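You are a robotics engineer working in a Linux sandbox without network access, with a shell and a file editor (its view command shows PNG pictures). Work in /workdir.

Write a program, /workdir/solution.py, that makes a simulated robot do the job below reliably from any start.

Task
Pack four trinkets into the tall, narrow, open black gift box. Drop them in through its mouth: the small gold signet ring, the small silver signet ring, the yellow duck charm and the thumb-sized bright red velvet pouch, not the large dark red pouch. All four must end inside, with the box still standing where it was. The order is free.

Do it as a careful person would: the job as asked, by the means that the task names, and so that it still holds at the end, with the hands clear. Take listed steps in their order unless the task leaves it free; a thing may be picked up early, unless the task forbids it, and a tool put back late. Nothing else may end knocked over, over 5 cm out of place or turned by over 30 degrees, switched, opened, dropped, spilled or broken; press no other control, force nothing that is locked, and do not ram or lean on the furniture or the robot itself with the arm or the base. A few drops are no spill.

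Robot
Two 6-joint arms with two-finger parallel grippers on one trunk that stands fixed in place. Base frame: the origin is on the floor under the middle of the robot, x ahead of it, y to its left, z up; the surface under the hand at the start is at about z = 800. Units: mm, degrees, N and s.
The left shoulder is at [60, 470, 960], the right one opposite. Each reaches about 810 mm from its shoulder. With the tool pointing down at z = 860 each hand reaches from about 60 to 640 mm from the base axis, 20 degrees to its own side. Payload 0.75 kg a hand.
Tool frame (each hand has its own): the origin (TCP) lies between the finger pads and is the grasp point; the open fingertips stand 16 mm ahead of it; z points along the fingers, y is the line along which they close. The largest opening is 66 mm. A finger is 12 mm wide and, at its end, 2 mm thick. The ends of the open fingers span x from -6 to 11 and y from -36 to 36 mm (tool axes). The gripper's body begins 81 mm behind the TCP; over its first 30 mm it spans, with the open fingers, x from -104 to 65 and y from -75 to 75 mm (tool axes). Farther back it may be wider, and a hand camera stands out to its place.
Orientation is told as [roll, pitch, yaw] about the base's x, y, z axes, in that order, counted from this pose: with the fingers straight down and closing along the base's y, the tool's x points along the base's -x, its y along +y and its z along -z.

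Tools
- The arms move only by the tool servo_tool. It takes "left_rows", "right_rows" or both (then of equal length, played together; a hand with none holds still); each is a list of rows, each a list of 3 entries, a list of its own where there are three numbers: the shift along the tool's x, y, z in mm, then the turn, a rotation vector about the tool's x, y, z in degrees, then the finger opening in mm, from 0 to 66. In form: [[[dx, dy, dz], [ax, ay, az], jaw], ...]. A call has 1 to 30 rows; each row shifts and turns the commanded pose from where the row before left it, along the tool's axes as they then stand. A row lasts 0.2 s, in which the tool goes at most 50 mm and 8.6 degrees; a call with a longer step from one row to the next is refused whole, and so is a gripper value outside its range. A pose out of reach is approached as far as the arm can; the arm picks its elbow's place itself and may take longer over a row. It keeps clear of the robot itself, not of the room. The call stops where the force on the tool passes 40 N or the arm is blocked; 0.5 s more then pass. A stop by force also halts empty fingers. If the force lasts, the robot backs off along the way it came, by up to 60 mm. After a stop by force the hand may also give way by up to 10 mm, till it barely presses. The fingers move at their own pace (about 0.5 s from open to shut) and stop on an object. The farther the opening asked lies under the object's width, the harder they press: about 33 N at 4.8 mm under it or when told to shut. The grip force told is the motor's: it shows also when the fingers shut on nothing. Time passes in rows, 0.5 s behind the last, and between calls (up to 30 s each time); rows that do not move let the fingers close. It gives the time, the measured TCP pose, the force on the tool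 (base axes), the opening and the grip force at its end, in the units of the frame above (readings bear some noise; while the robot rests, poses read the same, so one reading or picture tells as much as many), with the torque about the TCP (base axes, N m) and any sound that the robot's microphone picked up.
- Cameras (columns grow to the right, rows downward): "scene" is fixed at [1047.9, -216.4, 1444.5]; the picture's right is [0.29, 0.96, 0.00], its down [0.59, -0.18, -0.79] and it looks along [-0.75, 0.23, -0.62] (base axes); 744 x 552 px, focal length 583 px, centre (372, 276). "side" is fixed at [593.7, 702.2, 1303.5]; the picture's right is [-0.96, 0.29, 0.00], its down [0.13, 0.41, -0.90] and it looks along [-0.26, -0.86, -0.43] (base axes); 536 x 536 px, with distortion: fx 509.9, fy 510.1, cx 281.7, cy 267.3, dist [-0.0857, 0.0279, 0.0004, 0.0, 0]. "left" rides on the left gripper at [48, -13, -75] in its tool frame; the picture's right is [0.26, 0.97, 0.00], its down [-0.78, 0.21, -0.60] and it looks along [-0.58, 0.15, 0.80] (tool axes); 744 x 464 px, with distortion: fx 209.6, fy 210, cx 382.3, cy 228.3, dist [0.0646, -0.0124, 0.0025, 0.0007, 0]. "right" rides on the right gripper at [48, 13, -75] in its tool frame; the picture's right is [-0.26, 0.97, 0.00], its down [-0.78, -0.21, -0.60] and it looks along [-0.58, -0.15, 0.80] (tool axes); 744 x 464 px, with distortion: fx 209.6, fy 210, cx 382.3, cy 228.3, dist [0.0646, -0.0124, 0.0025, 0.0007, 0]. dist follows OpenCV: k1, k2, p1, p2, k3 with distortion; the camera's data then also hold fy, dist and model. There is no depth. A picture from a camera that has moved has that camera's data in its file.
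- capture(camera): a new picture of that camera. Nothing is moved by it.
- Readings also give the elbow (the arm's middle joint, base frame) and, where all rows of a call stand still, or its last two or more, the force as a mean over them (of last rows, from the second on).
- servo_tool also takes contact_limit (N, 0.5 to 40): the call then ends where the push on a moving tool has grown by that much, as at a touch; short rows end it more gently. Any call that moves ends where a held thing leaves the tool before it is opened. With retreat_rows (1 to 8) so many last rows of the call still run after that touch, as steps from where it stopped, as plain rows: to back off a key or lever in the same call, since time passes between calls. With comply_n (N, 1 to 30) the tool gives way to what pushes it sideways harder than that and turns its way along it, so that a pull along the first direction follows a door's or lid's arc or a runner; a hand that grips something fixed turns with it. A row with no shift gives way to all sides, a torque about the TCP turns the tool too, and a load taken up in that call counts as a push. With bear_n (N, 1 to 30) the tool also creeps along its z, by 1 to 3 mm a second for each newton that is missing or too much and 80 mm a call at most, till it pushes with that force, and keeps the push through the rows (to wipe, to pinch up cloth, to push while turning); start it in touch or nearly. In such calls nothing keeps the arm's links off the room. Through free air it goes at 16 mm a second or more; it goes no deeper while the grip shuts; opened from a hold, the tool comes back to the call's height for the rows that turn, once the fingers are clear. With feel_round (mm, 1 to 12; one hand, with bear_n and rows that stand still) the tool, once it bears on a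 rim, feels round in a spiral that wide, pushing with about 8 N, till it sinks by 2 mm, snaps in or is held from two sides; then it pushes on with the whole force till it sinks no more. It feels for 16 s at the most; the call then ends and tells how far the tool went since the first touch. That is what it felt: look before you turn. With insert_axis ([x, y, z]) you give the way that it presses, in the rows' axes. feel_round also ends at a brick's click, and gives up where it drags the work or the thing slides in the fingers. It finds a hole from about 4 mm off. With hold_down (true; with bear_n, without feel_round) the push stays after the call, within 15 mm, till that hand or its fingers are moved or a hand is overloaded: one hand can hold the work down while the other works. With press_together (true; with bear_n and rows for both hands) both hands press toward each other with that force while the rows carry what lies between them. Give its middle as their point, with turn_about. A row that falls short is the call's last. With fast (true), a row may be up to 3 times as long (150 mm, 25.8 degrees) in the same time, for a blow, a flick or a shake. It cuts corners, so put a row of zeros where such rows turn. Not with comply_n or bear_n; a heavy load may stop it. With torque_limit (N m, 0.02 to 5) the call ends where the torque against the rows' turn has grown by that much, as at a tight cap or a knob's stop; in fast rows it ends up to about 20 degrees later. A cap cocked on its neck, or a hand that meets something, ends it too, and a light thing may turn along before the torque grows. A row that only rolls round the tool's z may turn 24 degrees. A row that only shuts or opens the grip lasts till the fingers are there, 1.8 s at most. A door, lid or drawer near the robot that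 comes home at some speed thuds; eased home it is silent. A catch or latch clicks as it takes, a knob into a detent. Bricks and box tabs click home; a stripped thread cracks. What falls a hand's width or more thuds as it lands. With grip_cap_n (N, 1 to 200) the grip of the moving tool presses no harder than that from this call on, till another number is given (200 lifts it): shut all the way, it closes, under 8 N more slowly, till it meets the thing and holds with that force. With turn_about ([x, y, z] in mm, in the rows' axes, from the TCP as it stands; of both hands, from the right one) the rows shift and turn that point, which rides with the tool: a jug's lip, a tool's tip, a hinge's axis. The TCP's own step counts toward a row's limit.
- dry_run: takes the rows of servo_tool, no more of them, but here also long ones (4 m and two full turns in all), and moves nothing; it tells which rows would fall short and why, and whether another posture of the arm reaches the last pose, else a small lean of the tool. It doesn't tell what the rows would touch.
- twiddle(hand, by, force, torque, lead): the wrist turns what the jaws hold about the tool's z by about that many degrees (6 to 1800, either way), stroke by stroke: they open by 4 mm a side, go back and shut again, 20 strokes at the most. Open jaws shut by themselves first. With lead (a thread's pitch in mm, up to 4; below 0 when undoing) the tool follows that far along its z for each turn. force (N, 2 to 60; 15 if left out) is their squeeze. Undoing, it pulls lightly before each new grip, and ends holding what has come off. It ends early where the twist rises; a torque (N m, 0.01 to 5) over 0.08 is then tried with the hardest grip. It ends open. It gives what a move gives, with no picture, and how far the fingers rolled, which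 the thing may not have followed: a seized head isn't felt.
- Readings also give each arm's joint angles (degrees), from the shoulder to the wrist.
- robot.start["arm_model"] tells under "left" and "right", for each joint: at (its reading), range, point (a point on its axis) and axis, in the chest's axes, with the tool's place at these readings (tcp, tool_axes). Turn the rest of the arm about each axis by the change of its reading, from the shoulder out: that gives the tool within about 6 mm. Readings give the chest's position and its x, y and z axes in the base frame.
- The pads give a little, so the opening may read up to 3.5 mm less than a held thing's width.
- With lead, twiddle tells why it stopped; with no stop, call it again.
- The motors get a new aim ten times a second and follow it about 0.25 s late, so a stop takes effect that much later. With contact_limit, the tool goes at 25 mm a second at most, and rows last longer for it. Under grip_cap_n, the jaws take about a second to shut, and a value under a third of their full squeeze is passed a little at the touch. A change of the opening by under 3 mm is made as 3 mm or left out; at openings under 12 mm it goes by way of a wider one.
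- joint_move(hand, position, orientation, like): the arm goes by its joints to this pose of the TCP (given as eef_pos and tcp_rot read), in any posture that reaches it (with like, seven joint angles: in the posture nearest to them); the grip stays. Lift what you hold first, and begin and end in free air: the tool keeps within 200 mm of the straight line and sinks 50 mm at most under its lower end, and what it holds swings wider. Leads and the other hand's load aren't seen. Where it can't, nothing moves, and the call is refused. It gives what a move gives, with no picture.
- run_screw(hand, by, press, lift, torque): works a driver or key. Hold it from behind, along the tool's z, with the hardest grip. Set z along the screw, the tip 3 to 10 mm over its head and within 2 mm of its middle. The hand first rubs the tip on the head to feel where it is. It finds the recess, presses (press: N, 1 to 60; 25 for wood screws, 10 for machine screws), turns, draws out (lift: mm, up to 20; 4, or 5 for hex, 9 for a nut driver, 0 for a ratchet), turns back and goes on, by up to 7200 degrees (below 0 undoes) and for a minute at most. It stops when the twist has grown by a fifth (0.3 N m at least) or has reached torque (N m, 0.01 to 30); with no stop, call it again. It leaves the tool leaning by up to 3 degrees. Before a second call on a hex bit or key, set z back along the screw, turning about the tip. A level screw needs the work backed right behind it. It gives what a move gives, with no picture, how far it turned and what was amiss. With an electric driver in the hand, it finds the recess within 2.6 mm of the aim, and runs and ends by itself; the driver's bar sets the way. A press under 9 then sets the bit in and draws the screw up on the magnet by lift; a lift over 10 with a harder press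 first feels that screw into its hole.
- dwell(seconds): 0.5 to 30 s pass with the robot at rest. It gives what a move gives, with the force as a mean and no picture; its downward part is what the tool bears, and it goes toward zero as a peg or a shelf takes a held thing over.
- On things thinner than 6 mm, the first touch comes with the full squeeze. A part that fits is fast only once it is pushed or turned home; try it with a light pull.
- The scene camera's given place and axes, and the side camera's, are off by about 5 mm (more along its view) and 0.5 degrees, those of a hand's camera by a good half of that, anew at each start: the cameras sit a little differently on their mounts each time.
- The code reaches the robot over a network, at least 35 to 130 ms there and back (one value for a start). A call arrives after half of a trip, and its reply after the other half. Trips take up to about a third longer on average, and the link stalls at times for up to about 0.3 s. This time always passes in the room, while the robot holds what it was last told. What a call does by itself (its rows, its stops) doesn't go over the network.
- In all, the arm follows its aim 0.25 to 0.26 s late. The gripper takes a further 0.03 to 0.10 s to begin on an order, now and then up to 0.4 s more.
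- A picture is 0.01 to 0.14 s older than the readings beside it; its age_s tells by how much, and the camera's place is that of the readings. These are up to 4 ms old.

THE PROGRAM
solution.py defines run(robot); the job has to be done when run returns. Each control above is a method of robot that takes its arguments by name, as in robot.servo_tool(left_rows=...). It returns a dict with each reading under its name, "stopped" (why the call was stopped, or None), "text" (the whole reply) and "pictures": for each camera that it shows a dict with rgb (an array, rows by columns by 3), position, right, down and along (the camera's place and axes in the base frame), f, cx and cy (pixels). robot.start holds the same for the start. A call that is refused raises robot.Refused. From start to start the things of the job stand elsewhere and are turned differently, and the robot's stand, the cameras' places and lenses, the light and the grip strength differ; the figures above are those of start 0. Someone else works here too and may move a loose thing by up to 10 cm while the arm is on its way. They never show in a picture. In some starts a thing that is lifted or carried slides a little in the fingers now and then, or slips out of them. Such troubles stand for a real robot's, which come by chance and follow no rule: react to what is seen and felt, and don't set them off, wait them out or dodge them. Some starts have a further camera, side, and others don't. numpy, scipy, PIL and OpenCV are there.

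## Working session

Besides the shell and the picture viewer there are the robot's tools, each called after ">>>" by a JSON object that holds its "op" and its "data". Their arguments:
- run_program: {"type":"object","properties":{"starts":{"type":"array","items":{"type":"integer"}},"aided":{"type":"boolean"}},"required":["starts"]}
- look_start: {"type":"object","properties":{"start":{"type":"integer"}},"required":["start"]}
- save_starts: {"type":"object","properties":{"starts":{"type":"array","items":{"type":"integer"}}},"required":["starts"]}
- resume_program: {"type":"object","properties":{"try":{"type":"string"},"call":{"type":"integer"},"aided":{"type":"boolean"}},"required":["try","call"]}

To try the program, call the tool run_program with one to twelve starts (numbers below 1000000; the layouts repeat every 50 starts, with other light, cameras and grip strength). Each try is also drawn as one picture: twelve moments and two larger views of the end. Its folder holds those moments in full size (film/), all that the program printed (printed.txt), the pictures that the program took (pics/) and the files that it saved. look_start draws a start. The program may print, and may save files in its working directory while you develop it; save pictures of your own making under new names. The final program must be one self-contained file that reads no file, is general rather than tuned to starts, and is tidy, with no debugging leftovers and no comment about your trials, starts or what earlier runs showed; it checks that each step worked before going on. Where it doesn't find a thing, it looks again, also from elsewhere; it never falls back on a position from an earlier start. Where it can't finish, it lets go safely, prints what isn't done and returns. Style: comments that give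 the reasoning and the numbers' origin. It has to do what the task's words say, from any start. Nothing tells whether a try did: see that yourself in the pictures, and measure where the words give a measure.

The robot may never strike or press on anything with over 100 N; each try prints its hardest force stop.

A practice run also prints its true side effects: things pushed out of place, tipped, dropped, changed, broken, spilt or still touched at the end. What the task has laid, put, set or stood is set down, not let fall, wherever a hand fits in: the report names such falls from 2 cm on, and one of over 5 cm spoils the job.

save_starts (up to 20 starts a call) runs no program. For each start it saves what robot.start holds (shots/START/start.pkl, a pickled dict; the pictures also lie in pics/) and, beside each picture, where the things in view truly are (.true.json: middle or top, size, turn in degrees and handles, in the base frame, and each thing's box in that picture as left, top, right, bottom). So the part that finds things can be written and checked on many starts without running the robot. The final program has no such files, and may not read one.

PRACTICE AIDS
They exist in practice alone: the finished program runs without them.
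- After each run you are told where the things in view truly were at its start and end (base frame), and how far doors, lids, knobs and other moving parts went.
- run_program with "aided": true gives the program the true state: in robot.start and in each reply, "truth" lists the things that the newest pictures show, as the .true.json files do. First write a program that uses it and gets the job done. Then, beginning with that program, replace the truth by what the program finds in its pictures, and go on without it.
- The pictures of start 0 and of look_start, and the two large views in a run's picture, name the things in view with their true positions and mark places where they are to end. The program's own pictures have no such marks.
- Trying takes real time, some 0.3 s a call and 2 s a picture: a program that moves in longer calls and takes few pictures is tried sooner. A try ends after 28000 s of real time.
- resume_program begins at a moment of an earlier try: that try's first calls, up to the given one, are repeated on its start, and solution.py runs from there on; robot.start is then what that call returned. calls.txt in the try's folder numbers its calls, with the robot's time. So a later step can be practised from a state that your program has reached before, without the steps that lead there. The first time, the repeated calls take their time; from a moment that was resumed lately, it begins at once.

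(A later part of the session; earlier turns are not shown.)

```bash
cd /workdir; cat parts/p1*.py parts/p2*.py
```

```text
"""Packs two signet rings, a duck charm and a small red pouch into a tall, narrow gift box.

The arms' readings are off by some degrees and the cameras' by some millimetres, which is more
than a ring allows. So every picture feeds one Kalman filter over the errors of arms and cameras
and the places of the things, and a hand goes down in stages, with a look from its own camera
at each. A trinket that has been moved, missed or dropped is looked for and tried again.

Units are mm, degrees and N, in the robot's base frame unless other axes are named.
"""
import itertools

import cv2
import numpy as np
from scipy import ndimage
from scipy.optimize import least_squares
from scipy.spatial.transform import Rotation

HANDS = ("left", "right")
UP = np.array([0.0, 0.0, 1.0])
SPOKES = np.array([[np.cos(a), np.sin(a), 0] for a in np.radians(np.arange(0, 360, 15))])
# The bench's height, and the part of it in x and y that lies between the arms and within their reach.
TABLE = 800.0
ZONE = ((150.0, 790.0), (-410.0, 410.0))

# Sizes: box 60 x 60 x 75, ring 22 across, duck 19 x 16 x 34, small pouch 27 x 23 x 37.
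BOX_HALF, BOX_HEIGHT = 30.0, 75.0
BOX_SIZE = np.array([BOX_HALF, BOX_HALF, BOX_HEIGHT / 2])
# The box's corners and the middles of its edges, in units of BOX_SIZE from its centre.
BOX_FRAME = np.array([p for p in itertools.product((-1, 0, 1), repeat=3) if np.abs(p).sum() > 1])
# To the middle line of the band.
RING_RADIUS = 9.4
# Height over the bench of the point that stands for a thing: band, duck's body, pouch's middle, box's foot.
MIDDLE = {"ring": 3.0, "duck": 8.0, "pouch": 18.0, "box": 0.0}
# Standard deviations of a newly found thing's x, y, z and fourth number (see placed).
VAGUE = {"ring": [60, 60, 0.5, 3], "duck": [60, 60, 1.5, 1], "pouch": [60, 60, 3, 1], "box": [60, 60, 0.3, 20]}

# A sighting's merit is about the share of the thing's shape that the picture bears out. From SURE on it
# finds a thing; rings and the box need more, as the bench holds other round and black things.
SURE = {"ring": 0.6, "duck": 0.5, "pouch": 0.5, "box": 0.68}
# The most that a patch cut by a finger gets: enough to follow a known thing, not to find one.
DOUBTFUL = 0.3

# Heights over the bench, in a grip, of the fingertips and of the thing's widest girth.
TIP_LIFT = {"ring": 0.0, "duck": 1.0, "pouch": 8.0}
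GIRTH = {"ring": 2.0, "duck": 8.0, "pouch": 16.0}
# The opening on the way down leaves about 10 mm at each side of the thing.
JAW = {"ring": 42.0, "duck": 42.0, "pouch": 50.0}
# Under half the full squeeze, and ample for a few grams.
GRIP = 15.0
# The fingertips travel at twice the height of the box and the jars, since a long move can sag by 25 mm.
HOVER, OVER_RIM = 150.0, 65.0
# A pose costs about 1 for each mild drawback; passing a thing to the other arm is worth many of those.
RELAY_COST = 12.0


# ---------------------------------------------------------------- geometry

def turn(vector):
    """Rotation matrix of a rotation vector in degrees."""
    return cv2.Rodrigues(np.radians(np.asarray(vector, float)))[0]


def turn_between(first, second):
    """Rotation vector in degrees, in the axes of first, that leads to second."""
    return Rotation.from_matrix(first.T @ second).as_rotvec(degrees=True)


def unit(vectors):
    return vectors / np.linalg.norm(vectors, axis=-1, keepdims=True)


def apart(a, b):
    """Distance in the plane of the table."""
    return float(np.hypot(a[0] - b[0], a[1] - b[1]))


def in_zone(p):
    """Whether points lie over the part of the bench that is searched."""
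    return ((p[..., 0] > ZONE[0][0]) & (p[..., 0] < ZONE[0][1])
            & (p[..., 1] > ZONE[1][0]) & (p[..., 1] < ZONE[1][1]))


def disc(radius):
    """A round brush for morphology, radius in pixels."""
    size = 2 * max(1, int(round(radius))) + 1
    return cv2.getStructuringElement(cv2.MORPH_ELLIPSE, (size, size))


class Lens:
    """A camera's inner geometry, with the ray and the solid angle of each pixel."""

    def __init__(self, picture):
        self.height, self.width = picture["rgb"].shape[:2]
        self.focal = np.array([picture["f"], picture.get("fy", picture["f"])], float)
        self.centre = np.array([picture["cx"], picture["cy"]], float)
        self.dist = np.zeros(5)
        told = np.ravel(picture.get("dist", []))[:5]
        self.dist[:len(told)] = told
        pixels = np.dstack(np.meshgrid(np.arange(self.width), np.arange(self.height)))
        flat = (pixels - self.centre) / self.focal
        # The distortion is mild, so a fixed-point iteration undoes it.
        ideal = flat.copy()
        for _ in range(12):
            ideal += flat - self.distort(ideal)
        self.rays = unit(np.dstack([ideal, np.ones(ideal.shape[:2])]))
        self.solid = np.linalg.norm(np.cross(np.gradient(self.rays, axis=0),
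                                             np.gradient(self.rays, axis=1)), axis=2)
        self.widest = 1.1 * np.linalg.norm(ideal, axis=2).max()

    def distort(self, ideal):
        """OpenCV's lens model."""
        k1, k2, p1, p2, k3 = self.dist
        x, y = ideal[..., 0], ideal[..., 1]
        rr = x * x + y * y
        gain = 1 + rr * (k1 + rr * (k2 + rr * k3))
        return np.stack([x * gain + 2 * p1 * x * y + p2 * (rr + 2 * x * x),
                         y * gain + 2 * p2 * x * y + p1 * (rr + 2 * y * y)], -1)

    def pixel(self, points):
        """Pixels of points in the camera's axes; what lies out of view stays out of it."""
        ideal = points[..., :2] / np.maximum(points[..., 2:], 1e-3)
        spread = np.linalg.norm(ideal, axis=-1, keepdims=True)
        ideal = ideal * np.minimum(1.0, self.widest / np.maximum(spread, 1e-9))
        return self.distort(ideal) * self.focal + self.centre


def sample(image, pixels, outside=0.0):
    """Bilinear look-up of a one-channel picture at any array of pixels."""
    return ndimage.map_coordinates(image, [pixels[..., 1], pixels[..., 0]], np.float32,
                                   order=1, cval=outside)


def camera_pose(picture):
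    """Place and axes as told, the rounded axes made orthonormal."""
    axes = np.array([picture["right"], picture["down"], picture["along"]], float).T
    return np.array(picture["position"], float), Rotation.from_matrix(axes).as_matrix()


def tool_pose(reading, hand):
    """Place and axes as read; the angles count from the pose with the fingers straight down."""
    turned = Rotation.from_euler("xyz", reading[hand + "_tcp_rot"], degrees=True).as_matrix()
    return np.array(reading[hand + "_eef_pos"], float), turned @ np.diag([-1.0, 1.0, -1.0])


# ---------------------------------------------------------------- pictures

class Sighting:
    """Points of a thing (own axes), and the pixels that they were seen at along some normals."""

    def __init__(self, spot, merit, points, normals, pixels, noise):
        self.spot, self.merit = spot, merit
        self.points, self.normals, self.pixels, self.noise = points, normals, pixels, noise
        # Along its longest line, by as much as that is longer than it is broad.
        self.stretch = np.zeros(3)


def placed(kind, spot, points):
    """A thing's own points in the base frame. spot is x, y, z and the box's yaw or a ring's oversize in %."""
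    return spot[:3] + (points @ turn([0, 0, spot[3]]).T if kind == "box" else points * (1 + spot[3] / 100))


def finger_outline(opening, side):
    """Corners of one finger in tool axes: a 9 mm tip that widens to 57 x 26 mm, 68 mm back."""
    sections = [(16, -2, 7, 0, 2), (-24, -16, 20, 3, 20), (-40, -21, 25, 4, 26),
                (-52, -25, 33, 5, 27), (-70, -18, 26, 5, 27)]
    return np.array([[[x, side * (opening / 2 + y), z] for x in (x0, x1) for y in (y0, y1)]
                     for z, x0, x1, y0, y1 in sections], float)


class View:
    """One picture, sorted into colour classes, with the camera's best known pose."""

    def __init__(self, camera, lens, rgb):
        self.camera, self.lens = camera, lens
        self.rgb = cv2.GaussianBlur(rgb.astype(np.float32), (0, 0), 0.7) + 1
        # Blue weighs most: gold stands out least in red.
        self.grey = self.rgb @ np.float32([0.2, 0.3, 0.5])
        self.hidden = np.zeros(self.grey.shape, bool)
        self.place = self.axes = self.joints = self.tcp = self.tool = None

    def pixel(self, points):
        return self.lens.pixel((points - self.place) @ self.axes)

    def hand_pixel(self, points):
        """Pixels of points in the axes of the tool that carries this camera."""
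        return self.pixel(self.tcp + points @ self.tool.T)

    def on_level(self, rays, height):
        """Where rays in the camera's axes meet a level; rays that rise end far away."""
        rays = rays @ self.axes.T
        return self.place + rays * (height - self.place[2]) / np.minimum(rays[..., 2:], -1e-3)

    def scale(self, point):
        """Pixels per mm at a point."""
        return self.lens.focal[0] / max(20.0, (point - self.place) @ self.axes[:, 2])

    def hide(self, pixels, margin):
        """Marks the convex hull of these pixels as covered by the hand."""
        patch = np.zeros(self.grey.shape, np.uint8)
        cv2.fillConvexPoly(patch, cv2.convexHull(np.int32(pixels.reshape(-1, 2))), 1)
        self.hidden |= cv2.dilate(patch, disc(margin)) > 0

    def sort_colours(self):
        """Colours count against the bench top, which takes out exposure and colour cast."""
        bench = in_zone(self.on_level(self.lens.rays, TABLE)) & ~self.hidden
        if bench.sum() < 2000:
            bench = np.ones_like(bench)
        lit = np.percentile(self.grey[bench], 85)
        toned = np.log(self.rgb / np.median(self.rgb[bench & (self.grey > 0.6 * lit)], axis=0))
        red, yellow = toned[..., 0] - toned[..., 1], toned[..., 1] - toned[..., 2]
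        self.grey = self.grey / lit
        # In these log ratios a shadow on the bench reaches 0.25, the duck and the pouch
        # about 1.1. The box has at most 0.27 of the bench's brightness, a shadow over 0.35.
        plain = (abs(red - 0.08) < 0.24) & (abs(yellow - 0.08) < 0.24)
        self.bench = plain & (self.grey > 0.3)
        # Close to the box or the fingers a shadow is darker still.
        self.shaded = plain & (self.grey > 0.2) & ~self.hidden
        self.dark = self.grey < 0.33
        # The pouch is crimson (yellow about -0.17), the pliers' handles scarlet (+0.04): neighbours vote.
        reddish = (red > 0.6) & (self.rgb[..., 0] > 0.12 * lit)
        self.tinted = {"duck": (yellow > 0.6) & (abs(red - 0.2) < 0.3) & (self.grey > 0.1),
                       "pouch": reddish & (cv2.blur(reddish * (yellow + 0.03), (7, 7)) < 0)}

    def share(self, mask, pixels, outside=0.0):
        """How much of each pixel, from 0 to 1, belongs to a mask."""
        return sample(mask.view(np.uint8), pixels, outside)

    def dark_edges(self, pixels, along, inside, reach, slide=0):
        """Steps from dark to bright, sought across model edges: (found, normals, pixels).

        With slide, the whole model is first shifted by up to so many pixels to where it fits best.
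        """
        normals = unit(along - pixels)[:, ::-1] * [1, -1]
        normals *= np.sign(((pixels - inside) * normals).sum(1, keepdims=True))
        shifted = pixels + np.mgrid[-slide:slide + 1, -slide:slide + 1].reshape(2, -1).T[:, None]
        within, without = (sample(self.grey, shifted + side * normals, 1.0) for side in (-2, 2))
        pixels = shifted[np.clip(1 - within / without, 0, 0.6).sum(1).argmax()]
        # An edge is the steepest rise over 2 pixels, if 3 pixels inside it is about half as bright as outside.
        steps = np.arange(-reach - 3, reach + 3.01, 0.25)
        levels = sample(self.grey, pixels[:, None] + normals[:, None] * steps[:, None], np.nan)
        dark, bright = levels[:, :-24], levels[:, 24:]
        rise = np.nan_to_num(levels[:, 16:-8] - levels[:, 8:-16]) * (dark < 0.55 * bright)
        best, rows = rise.argmax(1), np.arange(len(pixels))
        found = (rise[rows, best] > 0.08) & (best > 0) & (best < rise.shape[1] - 1)
        return found, normals, pixels + normals * steps[best + 12, None]

    # -- rings

    def rings(self, known):
        """Thin circles of a ring's size on the bench; the known places are tried in any case."""
        xs, ys = (np.arange(low, high + 1.0) for low, high in ZONE)
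        grid = np.stack(np.meshgrid(xs, ys, TABLE + MIDDLE["ring"], indexing="ij"), -1)[:, :, 0]
        pixels = self.pixel(grid)
        grey = sample(self.grey, pixels)
        # A median over 13 mm wipes out the band and keeps the edges of shadows.
        ground = cv2.medianBlur(np.uint8(np.clip(grey * 180, 0, 255)), 13) / np.float32(180)
        marks = np.minimum(abs(grey - ground) / np.maximum(ground, 0.25), 0.25)
        marks *= 1 - self.share(self.hidden, pixels, 1.0)
        # A 3 mm band against its surroundings, in three sizes, as the camera's height is in doubt.
        radius = np.hypot(*np.mgrid[-20:21, -20:21])
        sizes, scores = (0.87, 1.0, 1.15), []
        for size in sizes:
            off = abs(radius - size * RING_RADIUS)
            band, beside = off < 1.5, (off > 4) & (off < 7)
            scores.append(cv2.filter2D(marks, -1, band / band.sum() - beside / beside.sum()))
        top = np.max(scores, axis=0)
        peaks = np.argwhere((top == cv2.dilate(top, disc(10))) & (top > 0.012))
        peaks = sorted(map(tuple, peaks), key=lambda at: -top[at])[:60]
        starts = [(i, j, sizes[np.argmax([score[i, j] for score in scores])]) for i, j in peaks]
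        starts += [(*np.int32(np.rint(spot - grid[0, 0]))[:2], 1.0) for spot in known if in_zone(spot)]
        # A ring lies by itself or beside the box, unlike a rivet or the eye of a pendant.
        plain = np.pad((marks < 0.12) * self.share(self.bench | self.dark | self.hidden, pixels, 1.0), 20)
        found = []
        for i, j, size in starts:
            # Below half a pixel per mm the band is too thin to tell from specks.
            ring = self.scale(grid[i, j]) > 0.5 and self.ring_at(grid[i, j], RING_RADIUS * size)
            if ring and all(apart(ring.spot, other.spot) > 8 for other in found):
                ring.merit *= plain[i:i + 41, j:j + 41][radius > 17].mean() ** 2
                found.append(ring)
        return found

    def band(self, centre, radius):
        """Along each spoke: whether both ends are bench, whether a band crosses it, where, how strongly."""
        steps = np.linspace(0.4, 1.7, 40)
        pixels = self.pixel(centre + SPOKES[:, None] * (radius * steps)[:, None])
        levels = sample(self.grey, pixels)
        inner, outer = levels[:, :3].mean(1), levels[:, -3:].mean(1)
        ground = inner[:, None] + np.outer(outer - inner, np.linspace(0, 1, len(steps)))
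        marks = (abs(levels - ground) / np.maximum(ground, 0.2))[:, 6:-10]
        bare = self.share(self.shaded, pixels[:, [0, -1]]).min(1) > 0.5
        contrast = marks.max(1)
        # A shadow's edge leaves a mark too, but a weaker one than the step that it makes.
        crossed = bare & (contrast > np.maximum(0.06, 0.7 * abs(outer - inner) / (outer + 0.01)))
        weights = np.maximum(marks - 0.4 * contrast[:, None], 1e-6)
        return bare, crossed, radius * (weights @ steps[6:-10]) / weights.sum(1), contrast

    def ring_at(self, centre, radius):
        """Fits a circle to the band's middle line."""
        for _ in range(3):
            _, good, radii, contrast = self.band(centre, radius)
            # Of the 24 spokes, the signet, highlights and shadows may spoil a third.
            if good.sum() < 15:
                return None
            terms, trust = np.c_[SPOKES[:, :2], np.ones(len(SPOKES))], good * 1.0
            for _ in range(4):
                fit = np.linalg.lstsq(terms * trust[:, None], radii * trust, rcond=None)[0]
                misfit = abs(terms @ fit - radii)
                trust = good / np.sqrt(1 + (misfit / 0.4) ** 2)
            centre, radius = centre + [fit[0], fit[1], 0], fit[2]
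            if not 0.7 < radius / RING_RADIUS < 1.35:
                return None
        round_share = np.mean(good & (misfit < 0.13 * radius))
        if round_share < 0.55:
            return None
        pixels = self.pixel(centre + radius * SPOKES[::3])
        merit = (round_share * min(4 * np.median(contrast[good]), 1.0)
                 * np.exp(-((radius / RING_RADIUS - 1) / 0.3) ** 2))
        return Sighting(centre, merit, RING_RADIUS * SPOKES[::3], unit(pixels - self.pixel(centre)), pixels,
                        0.4 + 0.2 * self.scale(centre))

    # -- duck and pouch

    def blobs(self, kind):
        """Patches of the duck's yellow or the pouch's red that have its size and lie alone."""
        mask = cv2.morphologyEx(np.uint8(self.tinted[kind] & ~self.hidden), cv2.MORPH_CLOSE, disc(1))
        _, labels, stats, middles = cv2.connectedComponentsWithStats(mask)
        found = []
        for label in 1 + np.argsort(-stats[1:, 4]):
            left, top, width, height, area = stats[label]
            if area < 20 or not (0 < left < self.lens.width - width and 0 < top < self.lens.height - height):
                continue
            # A lesser patch close to a found one is a part of it, like the bead on the duck.
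            if any(apart(middles[label], blob.pixels[0]) < 35 * self.scale(blob.spot) for blob in found):
                continue
            crop = np.s_[max(top - 12, 0):top + height + 12, max(left - 12, 0):left + width + 12]
            blob = self.blob_at(kind, crop, ndimage.binary_fill_holes(labels[crop] == label))
            if blob:
                found.append(blob)
        return found

    def blob_at(self, kind, crop, patch):
        """Measures a patch in mm at the distance where it would lie on the bench; a Sighting or None."""
        rays, solid = self.lens.rays[crop], self.lens.solid[crop]
        # The duck's body is a ball under a thin star and a bead: its thickest part is its middle.
        depth = cv2.distanceTransform(np.uint8(patch), cv2.DIST_L2, 5)
        core = patch if kind == "pouch" else depth > 0.6 * depth.max()
        ray = unit(solid[core] @ rays[core])
        spot = self.on_level(ray, TABLE + MIDDLE[kind])
        if not in_zone(spot):
            return None
        distance = np.linalg.norm(spot - self.place)
        area = solid[patch].sum() * distance ** 2
        spread, lines = np.linalg.eigh(np.cov(rays[patch].T * distance, aweights=solid[patch]))
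        breadth, length = 4 * np.sqrt(np.maximum(spread[1:], 1e-6))
        fullness = area / (np.pi / 4 * breadth * length)
        # Area from end on to side on, and length, with room to spare; the large dark pouch exceeds them.
        least, most, longest = {"duck": (80, 480, 48), "pouch": (330, 1500, 58)}[kind]
        if not (least < area < most and length < min(longest, 3 * breadth) and fullness > 0.45):
            return None
        # Around it there is the bench, or in part a finger or the box; what is packed has only the box.
        fringe = cv2.dilate(np.uint8(patch), disc(6)) > cv2.dilate(np.uint8(patch), disc(3))
        free = fringe & ~self.hidden[crop] & (self.bench[crop] | ~self.dark[crop])
        cut = 1 - free.sum() / fringe.sum()
        if cut > 0.7 or self.bench[crop][free].mean() < 0.4:
            return None
        pixel = self.lens.pixel(ray)
        # From above, the star cuts into the duck's patch; the pouch's is always full.
        merit = self.bench[crop][free].mean() * (min(fullness / 0.8, 1.0) if kind == "duck" else fullness ** 3)
        if self.hidden[crop][fringe].any():
            merit = min(merit, DOUBTFUL)
        # A patch that is partly covered has its middle shifted, so it counts for less.
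        blob = Sighting(spot, merit, np.zeros((2, 3)), np.eye(2), np.array([pixel, pixel]),
                        0.5 + (1.2 + 15 * cut) * self.scale(spot))
        blob.stretch = (length - breadth) * self.axes @ lines[:, 2]
        return blob

    # -- box

    def boxes(self, centre, span, yaws):
        """Boxes within span of centre: the places that are dark within and have the bench around."""
        xs, ys = (np.arange(c - s, c + s + 1.0, 5.0) for c, s in zip(centre, span))
        feet = np.stack(np.meshgrid(xs, ys, TABLE), -1).reshape(-1, 3)
        core = self.pixel(feet[:, None] + BOX_SIZE * UP + 15 * np.r_[np.eye(3), -np.eye(3)])
        feet = feet[self.share(self.dark & ~self.hidden, core).mean(1) > 0.6]
        guesses = []
        for yaw in yaws if len(feet) else ():
            inner, outer = (self.pixel(feet[:, None] + (BOX_FRAME * (BOX_SIZE + grow) + BOX_SIZE * UP)
                                       @ turn([0, 0, yaw]).T) for grow in (-5, 5))
            scores = (self.share(self.dark | self.hidden, inner, 1.0).mean(1) ** 3
                      * self.share(self.bench & ~self.dark & ~self.hidden, outer).mean(1))
            guesses += [(scores[i], np.r_[feet[i], yaw]) for i in np.flatnonzero(scores > 0.15)]
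        starts = []
        for _, guess in sorted(guesses, key=lambda pair: -pair[0])[:300]:
            if len(starts) < 8 and all(np.linalg.norm(guess - start) > 20 for start in starts):
                starts.append(guess)
        return [box for box in map(self.box_at, starts) if box]

    def box_edges(self, spot, reach):
        """The outline lies between a face that looks at the camera and one that doesn't.

        Gives its points (own axes), and the picture's edges within reach mm of them.
        """
        middle = spot[:3] + BOX_SIZE * UP
        eye = (self.place - middle) @ turn([0, 0, spot[3]])
        edges = [edge for edge in BOX_FRAME if np.abs(edge).sum() == 2 and (edge * eye > BOX_SIZE).sum() == 1]
        points, along = (np.array([(edge + (part + on) * (edge == 0) + UP) * BOX_SIZE for edge in edges
                                   for part in np.linspace(-0.8, 0.8, 6)]) for on in (0, 0.01))
        found, normals, pixels = self.dark_edges(
            self.pixel(placed("box", spot, points)), self.pixel(placed("box", spot, along)),
            self.pixel(middle), 2 + reach * self.scale(middle))
        return points, found & (self.share(self.hidden, pixels, 1.0) < 0.5), normals, pixels

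    def box_at(self, spot):
        """Fits the box's outline from spot on. The merit is the share of it that then lies on an edge."""
        for reach in (8, 5, 3):
            points, found, normals, pixels = self.box_edges(spot, reach)
            if found.sum() < 10:
                return None
            noise = 0.7 + self.scale(spot[:3] + BOX_SIZE * UP)

            def misfit(change):
                moved = placed("box", spot + np.insert(change, 2, 0), points)
                return np.r_[((self.pixel(moved) - pixels) * normals).sum(1)[found] / noise, change / 10]

            fit = least_squares(misfit, np.zeros(3), loss="cauchy", max_nfev=8)
            spot = spot + np.insert(fit.x, 2, 0)
        merit = np.exp(-fit.fun[:-3] ** 2 / 2).sum() / len(points)
        return Sighting(spot, merit, points[found], normals[found], pixels[found], 1.8)
```

```bash
cd /workdir; cat parts/p3*.py parts/p4*.py parts/p5*.py parts/p6*.py
```

```text
# ---------------------------------------------------------------- kinematics

class Linkage:
    """One arm as waist, shoulder, elbow, forearm roll, wrist and tool roll, in degrees.

    All six at zero stand the arm straight up; shoulder, elbow and wrist bend it outward.
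    """

    def __init__(self, start, hand):
        model = start["arm_model"][hand]
        points = np.array(model["point"], float)
        self.shoulder = start["chest position"] + points[1] @ np.array(start["chest axes"])
        self.upper = np.linalg.norm(points[3] - points[1])
        self.fore = np.linalg.norm(points[5] - points[3])
        self.hand = np.linalg.norm(model["tcp"] - points[5])

    def pose(self, joints):
        """The tool's place and axes."""
        waist, shoulder, elbow, roll, wrist, spin = joints
        upper = turn([0, 0, waist]) @ turn([0, shoulder, 0])
        fore = upper @ turn([0, elbow, 0])
        axes = fore @ turn([0, 0, roll]) @ turn([0, wrist, 0]) @ turn([0, 0, spin])
        return self.shoulder + self.upper * upper[:, 2] + self.fore * fore[:, 2] + self.hand * axes[:, 2], axes

    def joints(self, place, axes):
        """The elbow-up posture for a pose; beyond reach, the stretched one."""
        to_wrist = place - self.hand * axes[:, 2] - self.shoulder
        level = np.hypot(to_wrist[0], to_wrist[1])
        bend = (to_wrist @ to_wrist - self.upper ** 2 - self.fore ** 2) / (2 * self.upper * self.fore)
        elbow = np.arccos(np.clip(bend, -1, 1))
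        shoulder = np.arctan2(level, to_wrist[2]) - np.arctan2(
            self.fore * np.sin(elbow), self.upper + self.fore * np.cos(elbow))
        waist, shoulder, elbow = np.degrees([np.arctan2(to_wrist[1], to_wrist[0]), shoulder, elbow])
        rest = (turn([0, 0, waist]) @ turn([0, shoulder + elbow, 0])).T @ axes
        roll, wrist, spin = np.degrees([np.arctan2(rest[1, 2], rest[0, 2]), np.arccos(np.clip(rest[2, 2], -1, 1)),
                                        np.arctan2(rest[2, 1], -rest[2, 0])])
        return np.array([waist, shoulder, elbow, roll, wrist, spin])


# ---------------------------------------------------------------- estimation

class Belief:
    """Kalman filter over named groups of unknowns: errors of arms and cameras, places of things."""

    def __init__(self):
        self.mean, self.cov, self.where = np.zeros(0), np.zeros((0, 0)), {}

    def __getitem__(self, name):
        return self.mean[self.where[name]]

    def reset(self, name, value, sigma):
        """Starts a group anew, with no ties to the others."""
        if name not in self.where:
            self.where[name] = len(self.mean) + np.arange(len(sigma))
            self.mean, self.cov = np.pad(self.mean, (0, len(sigma))), np.pad(self.cov, (0, len(sigma)))
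        at = self.where[name]
        self.mean[at] = value
        self.cov[at, :] = self.cov[:, at] = 0
        self.loosen(name, sigma)

    def loosen(self, name, sigma):
        """Lets a group drift by so much."""
        self.cov[self.where[name], self.where[name]] += np.square(sigma)

    def fuse(self, names, misfit, gate):
        """Takes in a measurement unless its chi-square passes gate; tells whether it did.

        misfit() gives its residuals, in standard deviations, at the present mean.
        """
        prior = self.mean.copy()
        for _ in range(3):
            now = misfit()
            slope = np.zeros((len(now), len(prior)))
            for i in np.concatenate([self.where[name] for name in names]):
                self.mean[i] += 0.01
                slope[:, i] = (misfit() - now) / 0.01
                self.mean[i] -= 0.01
            wanted = slope @ (self.mean - prior) - now
            noise = np.ones(len(now))
            for _ in range(4):
                gain = np.linalg.solve(slope @ self.cov @ slope.T + np.diag(noise), slope @ self.cov).T
                step = gain @ wanted
                # Cauchy weights: a stray edge point counts for little.
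                noise = 1 + (slope @ step - wanted) ** 2
            self.mean = prior + step
        if step @ np.linalg.solve(self.cov, step) + 2 * np.percentile(noise - 1, 70) > gate:
            self.mean = prior
            return False
        self.cov = self.cov - gain @ slope @ self.cov
        self.cov = (self.cov + self.cov.T) / 2
        return True


# ---------------------------------------------------------------- arms

class Setback(Exception):
    """A step did not work; the thing in question is tried anew."""


class Arm:
    """Brings the joints to given readings, and knows from the belief where the tool then truly is."""

    # Half the band in which friction holds each joint, in degrees: half its lost motion on turning back.
    SLACK = np.array([0.12, 1.15, 0.37, 0.1, 0.25, 0.1])
    # For less than this a joint is not turned back: crossing the band is less exact than that.
    TURN_BACK = np.array([0.1, 0.5, 0.3, 0.3, 0.3, 0.5])

    def __init__(self, robot, hand, belief):
        self.robot, self.hand, self.belief = robot, hand, belief
        self.links = Linkage(robot.start, hand)
        self.side = np.sign(self.links.shoulder[1])
        self.read(robot.start)
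        self.jaw = 66.0
        # Per joint: the angle last commanded, how far its load holds it off that, and its last direction.
        self.aim, self.sag, self.way = self.joints.copy(), np.zeros(6), np.zeros(6)
        self.parked = False
        # Orientations in which this hand has got stuck with the trinket at hand.
        self.shunned = []
        # Errors of the six joint readings (2 to 6 degrees at the tool), and of the shoulder's place and lean.
        belief.reset(hand, 0, [1.5, 1.2, 1.5, 3.5, 2.0, 3.5, 4, 4, 4, 0.5, 0.5])

    def read(self, reply):
        self.joints = self.links.joints(*tool_pose(reply, self.hand))
        self.opening = reply[self.hand + "_opening"]

    def pose(self, joints=None):
        """The tool's true place and axes at these readings, or at the present ones."""
        error = self.belief[self.hand]
        place, axes = self.links.pose((self.joints if joints is None else joints) + error[:6])
        lean, shoulder = turn([error[9], error[10], 0]), self.links.shoulder
        return shoulder + error[6:9] + lean @ (place - shoulder), lean @ axes

    def solve(self, place, axes):
        """The readings at which the tool truly has this pose."""
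        error = self.belief[self.hand]
        lean, shoulder = turn([error[9], error[10], 0]), self.links.shoulder
        return self.links.joints(shoulder + (place - shoulder - error[6:9]) @ lean, lean.T @ axes) - error[:6]

    def play(self, rows, **options):
        reply = self.robot.servo_tool(**{self.hand + "_rows": rows}, **options)
        self.read(reply)
        return reply

    def rows(self, aims):
        """servo_tool's rows from each set of joint angles to the next."""
        poses = [self.links.pose(aim) for aim in aims]
        return [[((place - before) @ was).tolist(), turn_between(was, axes).tolist(), self.jaw]
                for (before, was), (place, axes) in zip(poses, poses[1:])]

    def go(self, place, axes, pace=25.0, learn=True):
        """Moves all joints in step, the tool by pace mm a row.

        Each joint is aimed past its goal by what it lagged last time, and one that
        turns back first crosses its friction band, so that all start together.
        """
        goal = self.solve(place, axes)
        needed = ((goal - self.joints) * self.way > 0) | (abs(goal - self.joints) > self.TURN_BACK)
        way = np.where(needed, np.sign(goal - self.joints), self.way)
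        first = self.aim + (way - self.way) * self.SLACK
        last = np.where(needed, goal + self.sag + way * self.SLACK, self.aim)
        # A row may turn by 8.6 degrees and a call have 30 rows; two of them let the arm settle.
        trial = np.array([row[:2] for row in self.rows(np.linspace(first, last, 9))])
        count = int(np.ceil(8 * (np.linalg.norm(trial, axis=2) / [pace, 7.0]).max())) + 1
        rows = self.rows([self.aim, *np.linspace(first, last, count + 1)])
        for begin in range(0, len(rows), 27):
            reply = self.play(rows[begin:begin + 27] + self.rest(2))
            self.way, self.parked = way, False
            if reply["stopped"] or "out of reach" in reply["text"]:
                # Standing still lets fingers that have lost their load shut.
                self.play(self.rest(6))
                self.aim = self.joints + self.sag + way * self.SLACK
                raise Setback(f"the {self.hand} arm stopped short: {reply['stopped'] or 'out of reach'}")
        self.aim = last
        if learn:
            self.sag = self.aim - self.joints - way * self.SLACK

    def ease(self, place, axes):
        """Goes in ever shorter legs, so that each makes good what the one before missed."""
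        for share in (0.55, 0.7, 1.0):
            here = self.pose()[0]
            self.go(here + share * (place - here), axes, 10)

    def rest(self, count):
        return [[[0, 0, 0], [0, 0, 0], self.jaw]] * count

    def set_jaw(self, jaw):
        """Six still rows give the fingers the second that they take under a grip cap."""
        self.jaw = float(np.clip(jaw, 0, 66))
        self.play(self.rest(6), grip_cap_n=GRIP)

    def holds(self):
        """Fingers shut on nothing read under 1 mm."""
        return self.jaw == 0 and self.opening > 2

    def park(self):
        """To its own side and high up, out of the other arm's way, looking at the bench."""
        if self.parked:
            return
        place, yaw, lean = np.array([330.0, 330.0 * self.side, 1080.0]), -35.0 * self.side, 15.0
        axes = hand_axes(yaw, lean)
        self.go(place, axes)
        # joint_move takes an absolute pose, which makes the dead-reckoned aim exact again.
        self.aim = self.links.joints(place, axes)
        self.read(self.robot.joint_move(hand=self.hand, position=place.tolist(), orientation=[0, -lean, yaw]))
        self.way, self.sag, self.parked = np.zeros(6), self.aim - self.joints, True


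# ---------------------------------------------------------------- what is where

class Thing:
    """state is 'lost', 'lying', 'held' or 'packed'; seen_in is the last view that showed it."""

    def __init__(self, name, kind):
        self.name, self.kind = name, kind
        self.state, self.seen_in = "lost", None
        # Of its last sighting.
        self.merit, self.stretch = 0.0, np.zeros(3)
        # The cameras that have seen it clearly at its present place.
        self.witnesses = set()
        # Where it was last known to be, and whether it last left the fingers over the box.
        self.left_at, self.over_mouth = None, False
        self.tries = 0
        # While it is held: by which arm, with what axes it was gripped, and its place in tool axes.
        self.arm = self.gripped = self.load = None


def finger_edges(opening, side):
    """Points on the fingertips' outline as the hand camera sees it, their edges' run, a point within."""
    edges = (([7.2, 0, 16], [-2, 0, 16]), ([-2, 0, 16], [-9.4, 1.9, -6]), ([7.2, 3.4, 16], [13.5, 7.2, -6]))
    rows = [np.array([np.add(begin, part * np.subtract(end, begin)) for part in (share, share + 0.01)]
                     + [[2.5, 4, 6]]) for begin, end in edges for share in (0.2, 0.4, 0.6, 0.8)]
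    return (np.array(rows) + [0, opening / 2, 0]).transpose(1, 0, 2) * [1, side, 1]


class World:
    """Follows the things through all pictures, and calibrates arms and cameras on them."""

    # Chi-square beyond which a sighting is not the thing at its known place: about 4.5 sigma.
    GATE = 22.0
    # A thing may be moved by 100 mm; the rest is for the cameras' errors.
    ROAM = 135.0

    def __init__(self, robot):
        self.robot, self.belief = robot, Belief()
        self.arms = {hand: Arm(robot, hand, self.belief) for hand in HANDS}
        pictures = robot.start["pictures"]
        self.fixed = [camera for camera in pictures if camera not in HANDS]
        self.lenses = {camera: Lens(picture) for camera, picture in pictures.items()}
        # Per camera its pose as told and its newest view; and places that proved to hold a look-alike.
        self.mounts, self.latest, self.phantoms = {}, {}, []
        # A fixed camera is off by about 5 mm, more along its view, and 0.5 degrees; a hand's by half that.
        for camera, picture in pictures.items():
            place, axes = camera_pose(picture)
            if camera in HANDS:
                tcp, tool = tool_pose(robot.start, camera)
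                self.mounts[camera] = (place - tcp) @ tool, tool.T @ axes
                self.belief.reset(camera + " camera", 0, [3, 3, 5, 0.4, 0.4, 0.4])
            else:
                self.mounts[camera] = place, axes
                self.belief.reset(camera + " camera", 0, [6, 6, 10, 0.6, 0.6, 0.6])
        self.box = Thing("box", "box")
        self.trinkets = [Thing("first ring", "ring"), Thing("second ring", "ring"),
                         Thing("duck", "duck"), Thing("pouch", "pouch")]

    def spot(self, thing):
        return self.belief[thing.name][:3]

    def adopt(self, thing, spot):
        """Takes a thing to lie about there, whatever was known of it before."""
        self.belief.reset(thing.name, np.r_[spot, 0][:4], VAGUE[thing.kind])
        thing.state, thing.witnesses = "lying", set()

    def lose(self, thing, near):
        thing.state, thing.left_at = "lost", np.array(near)

    def aim(self, view):
        """Gives a view its camera's pose as now believed."""
        error, (place, axes) = self.belief[view.camera + " camera"], self.mounts[view.camera]
        view.place, view.axes = place + axes @ error[:3], axes @ turn(error[3:])
        if view.camera in HANDS:
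            view.tcp, view.tool = self.arms[view.camera].pose(view.joints)
            view.place, view.axes = view.tcp + view.tool @ view.place, view.tool @ view.axes
        return view

    def look(self, camera, picture=None):
        """Takes a picture and learns from all that it shows."""
        picture = picture or self.robot.capture(camera=camera)["pictures"][camera]
        view = View(camera, self.lenses[camera], picture["rgb"])
        if camera in HANDS:
            arm, (place, axes), (offset, tilt) = self.arms[camera], camera_pose(picture), self.mounts[camera]
            view.joints = arm.links.joints(place - axes @ tilt.T @ offset, axes @ tilt.T)
            if camera in self.latest:
                # The joints' errors change a little with the posture.
                moved = np.linalg.norm(view.joints - self.latest[camera].joints)
                self.belief.loosen(camera, np.r_[np.full(6, 0.02 + 0.025 * np.sqrt(moved)), np.zeros(5)])
            self.mask_hand(self.aim(view), arm)
        self.aim(view).sort_colours()
        # The unmistakable colours come first: they set the camera's pose right for the rest.
        for kind in ("pouch", "duck", "box", "ring"):
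            self.follow(view, [thing for thing in [self.box] + self.trinkets
                               if thing.kind == kind and thing.state != "held"])
        self.latest[camera] = view
        return view

    def fit_finger(self, view, opening, side):
        """A fingertip's outline shows how the camera sits on the hand."""
        tip = finger_edges(opening, side)
        # The mount's error of up to 10 mm is 20 pixels at the fingertips.
        found, normals, pixels = view.dark_edges(*view.hand_pixel(tip), 3, 20)

        def misfit():
            return ((self.aim(view).hand_pixel(tip[0]) - pixels) * normals).sum(1)[found] / 1.2

        # Against a dark background an edge goes missing, and the rest would mislead.
        if found.reshape(3, 4).sum(1).min() >= 3:
            self.belief.fuse([view.camera + " camera"], misfit, self.GATE)
        self.aim(view)

    def mask_hand(self, view, arm):
        """Hides the fingers and what they hold; empty ones first serve to fit the mount."""
        if arm.jaw == 0:
            view.hide(view.hand_pixel([2.6, 0, 8] + 24 * np.r_[np.eye(3), -np.eye(3)]), 12)
        else:
            view.sort_colours()
            for side in (-1, 1):
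                self.fit_finger(view, arm.opening, side)
        for side in (-1, 1):
            sections = finger_outline(arm.opening, side)
            for front, back in zip(sections, sections[1:]):
                view.hide(view.hand_pixel(np.linspace(front, back, 6)), 6)

    def follow(self, view, things):
        """Matches a view's sightings with the things of one kind."""
        if not things:
            return
        sightings = [s for s in self.sightings(view, things[0].kind) if s.merit > 0.1
                     and all(kind != things[0].kind or apart(s.spot, spot) > 30 for kind, spot in self.phantoms)]
        # First the known places, the nearest and clearest pairs ahead; what is left may be a find.
        pairs = [(apart(s.spot, self.spot(thing)) - 30 * s.merit, thing, s)
                 for thing in things if thing.state == "lying" for s in sightings]
        for mismatch, thing, sighting in sorted(pairs, key=lambda pair: pair[0]):
            if mismatch < 40 and thing.seen_in is not view and sighting in sightings:
                if self.fuse(view, thing, sighting):
                    sightings.remove(sighting)
        for thing in sorted(things, key=lambda thing: thing.state == "packed"):
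            others = [other for other in things if other is not thing]
            free = [s for s in sightings
                    if s.merit > SURE[thing.kind] and self.may_be_at(view, thing, others, s.spot)]
            if free:
                best = max(free, key=lambda s: s.merit)
                sightings.remove(best)
                self.adopt(thing, best.spot)
                self.fuse(view, thing, best)

    def may_be_at(self, view, thing, others, spot):
        """Whether a sighting that fits no known place can be this thing, found or moved."""
        lying = [other for other in others if other.state == "lying"]
        if thing.seen_in is view or any(apart(spot, self.spot(other)) < 20 for other in lying):
            return False
        # From afar or at under 20 degrees to the bench, size and place are too vague to go by.
        if view.scale(spot[:3]) < 0.5 or unit(view.place - spot[:3])[2] < 0.34:
            return False
        if thing.state == "lying":
            return apart(spot, self.spot(thing)) < self.ROAM and self.looks_bare(view, thing)
        if thing.state == "packed":
            # It may have missed the mouth, if no other of its kind can be what lies there.
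            return apart(spot, self.spot(self.box)) < self.ROAM and all(other.seen_in is view for other in lying)
        return True

    def sightings(self, view, kind):
        """All of a kind in a view. The box is sought widely only where it doesn't fit its known place."""
        if kind == "ring":
            return view.rings([self.spot(thing) for thing in self.trinkets
                               if thing.kind == kind and thing.state == "lying"])
        if kind != "box":
            return view.blobs(kind)
        if self.box.state == "lost":
            return view.boxes(np.mean(ZONE, axis=1), np.ptp(ZONE, axis=1) / 2, range(0, 90, 9))
        known = self.belief["box"]
        boxes = [box for box in [view.box_at(known)] if box and box.merit > 0.2]
        if not boxes or boxes[0].merit < 0.5:
            boxes += [box for box in view.boxes(known, [self.ROAM] * 2, known[3] + np.arange(-45, 45, 9))
                      if box.merit > 0.4]
        return boxes

    def fuse(self, view, thing, sighting):
        """Corrects thing, camera and arm by a sighting, if it fits; tells whether it did."""
        def misfit():
            points = placed(thing.kind, self.belief[thing.name], sighting.points)
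            return ((self.aim(view).pixel(points) - sighting.pixels) * sighting.normals).sum(1) / sighting.noise

        names = [thing.name, view.camera + " camera"] + [view.camera] * (view.camera in HANDS)
        fits = self.belief.fuse(names, misfit, self.GATE)
        self.aim(view)
        if fits:
            thing.seen_in, thing.merit, thing.stretch = view, sighting.merit, sighting.stretch
            if sighting.merit > SURE[thing.kind]:
                thing.witnesses.add(view.camera)
        return fits

    def looks_bare(self, view, thing):
        """Whether the view shows the bench, and clearly enough, where the thing should be."""
        spot = self.spot(thing)
        if thing.kind == "box":
            points = placed("box", self.belief["box"], BOX_FRAME * (BOX_SIZE - 4) + BOX_SIZE * UP)
            return view.share(view.bench & ~view.dark & ~view.hidden, view.pixel(points)).mean() > 0.1
        if view.scale(spot) < 0.55:
            return False
        if thing.kind == "ring":
            bare, crossed, _, _ = view.band(spot, RING_RADIUS)
            lit = view.share(view.bench, view.pixel(spot + RING_RADIUS * SPOKES)) > 0.5
            return (bare & lit).sum() > 15 and crossed.sum() < 7
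        return view.share(view.bench & ~view.hidden, view.pixel(spot + 4 * SPOKES)).mean() > 0.7

    def touched_bench(self, arm):
        """Fingertips on the bench give the hand's height to about 1 mm."""
        self.belief.fuse([arm.hand], lambda: np.array([lowest_tip(*arm.pose()) - TABLE]), self.GATE)

    def front_edge(self):
        """The x at which the bench's lit top ends, going from its middle toward the robot."""
        view, xs = self.latest[self.fixed[0]], np.arange(450.0, 0.0, -5.0)
        grid = np.stack(np.meshgrid(xs, np.arange(-200.0, 201.0, 10.0), TABLE, indexing="ij"), -1)[:, :, 0]
        return xs[np.argmin(view.share(view.bench & (view.grey > 0.45), view.pixel(grid)).mean(1) > 0.25)]

    def clutter(self, centre, views):
        """A function that tells how far points are from any room near centre not seen to be empty.

        Room is empty where some view sees the bench through it.
        """
        # 6 mm cells, as far out as the hand's body and as high as the box and the jars.
        step = 6.0
        corner = np.array([centre[0] - 186, centre[1] - 186, TABLE + 9])
        cells = corner + step * np.moveaxis(np.mgrid[:63, :63, :13], 0, -1)
        empty = np.zeros(cells.shape[:3], bool)
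        for view in views:
            self.aim(view)
            clear = cv2.morphologyEx(np.uint8(view.bench), cv2.MORPH_CLOSE, disc(3 * view.scale(centre)))
            empty |= view.share((clear > 0) & ~view.hidden, view.pixel(cells)) > 0.5
        # The thing itself is no obstacle, nor is the air at the front edge, which has the floor behind it.
        empty |= np.linalg.norm((cells - centre)[..., :2], axis=-1) < 24
        empty |= cells[..., 0] < self.front_edge() + 60
        # A thing reaches down to the bench, or is at least 18 mm wide, like the lid over a jar's
        # clear glass, and then takes the room below it too. The rest are chance gaps between the views.
        wide = ndimage.binary_opening(~empty, np.ones((3, 3, 1)))
        full = np.logical_and.accumulate(~empty, axis=2)
        full |= np.logical_or.accumulate(wide[..., ::-1], axis=2)[..., ::-1]
        distance = ndimage.distance_transform_edt(~np.pad(full, ((0, 0), (0, 0), (0, 6))), step)
        return lambda points: ndimage.map_coordinates(distance, (points - corner).T / step, order=1, cval=50).T
```

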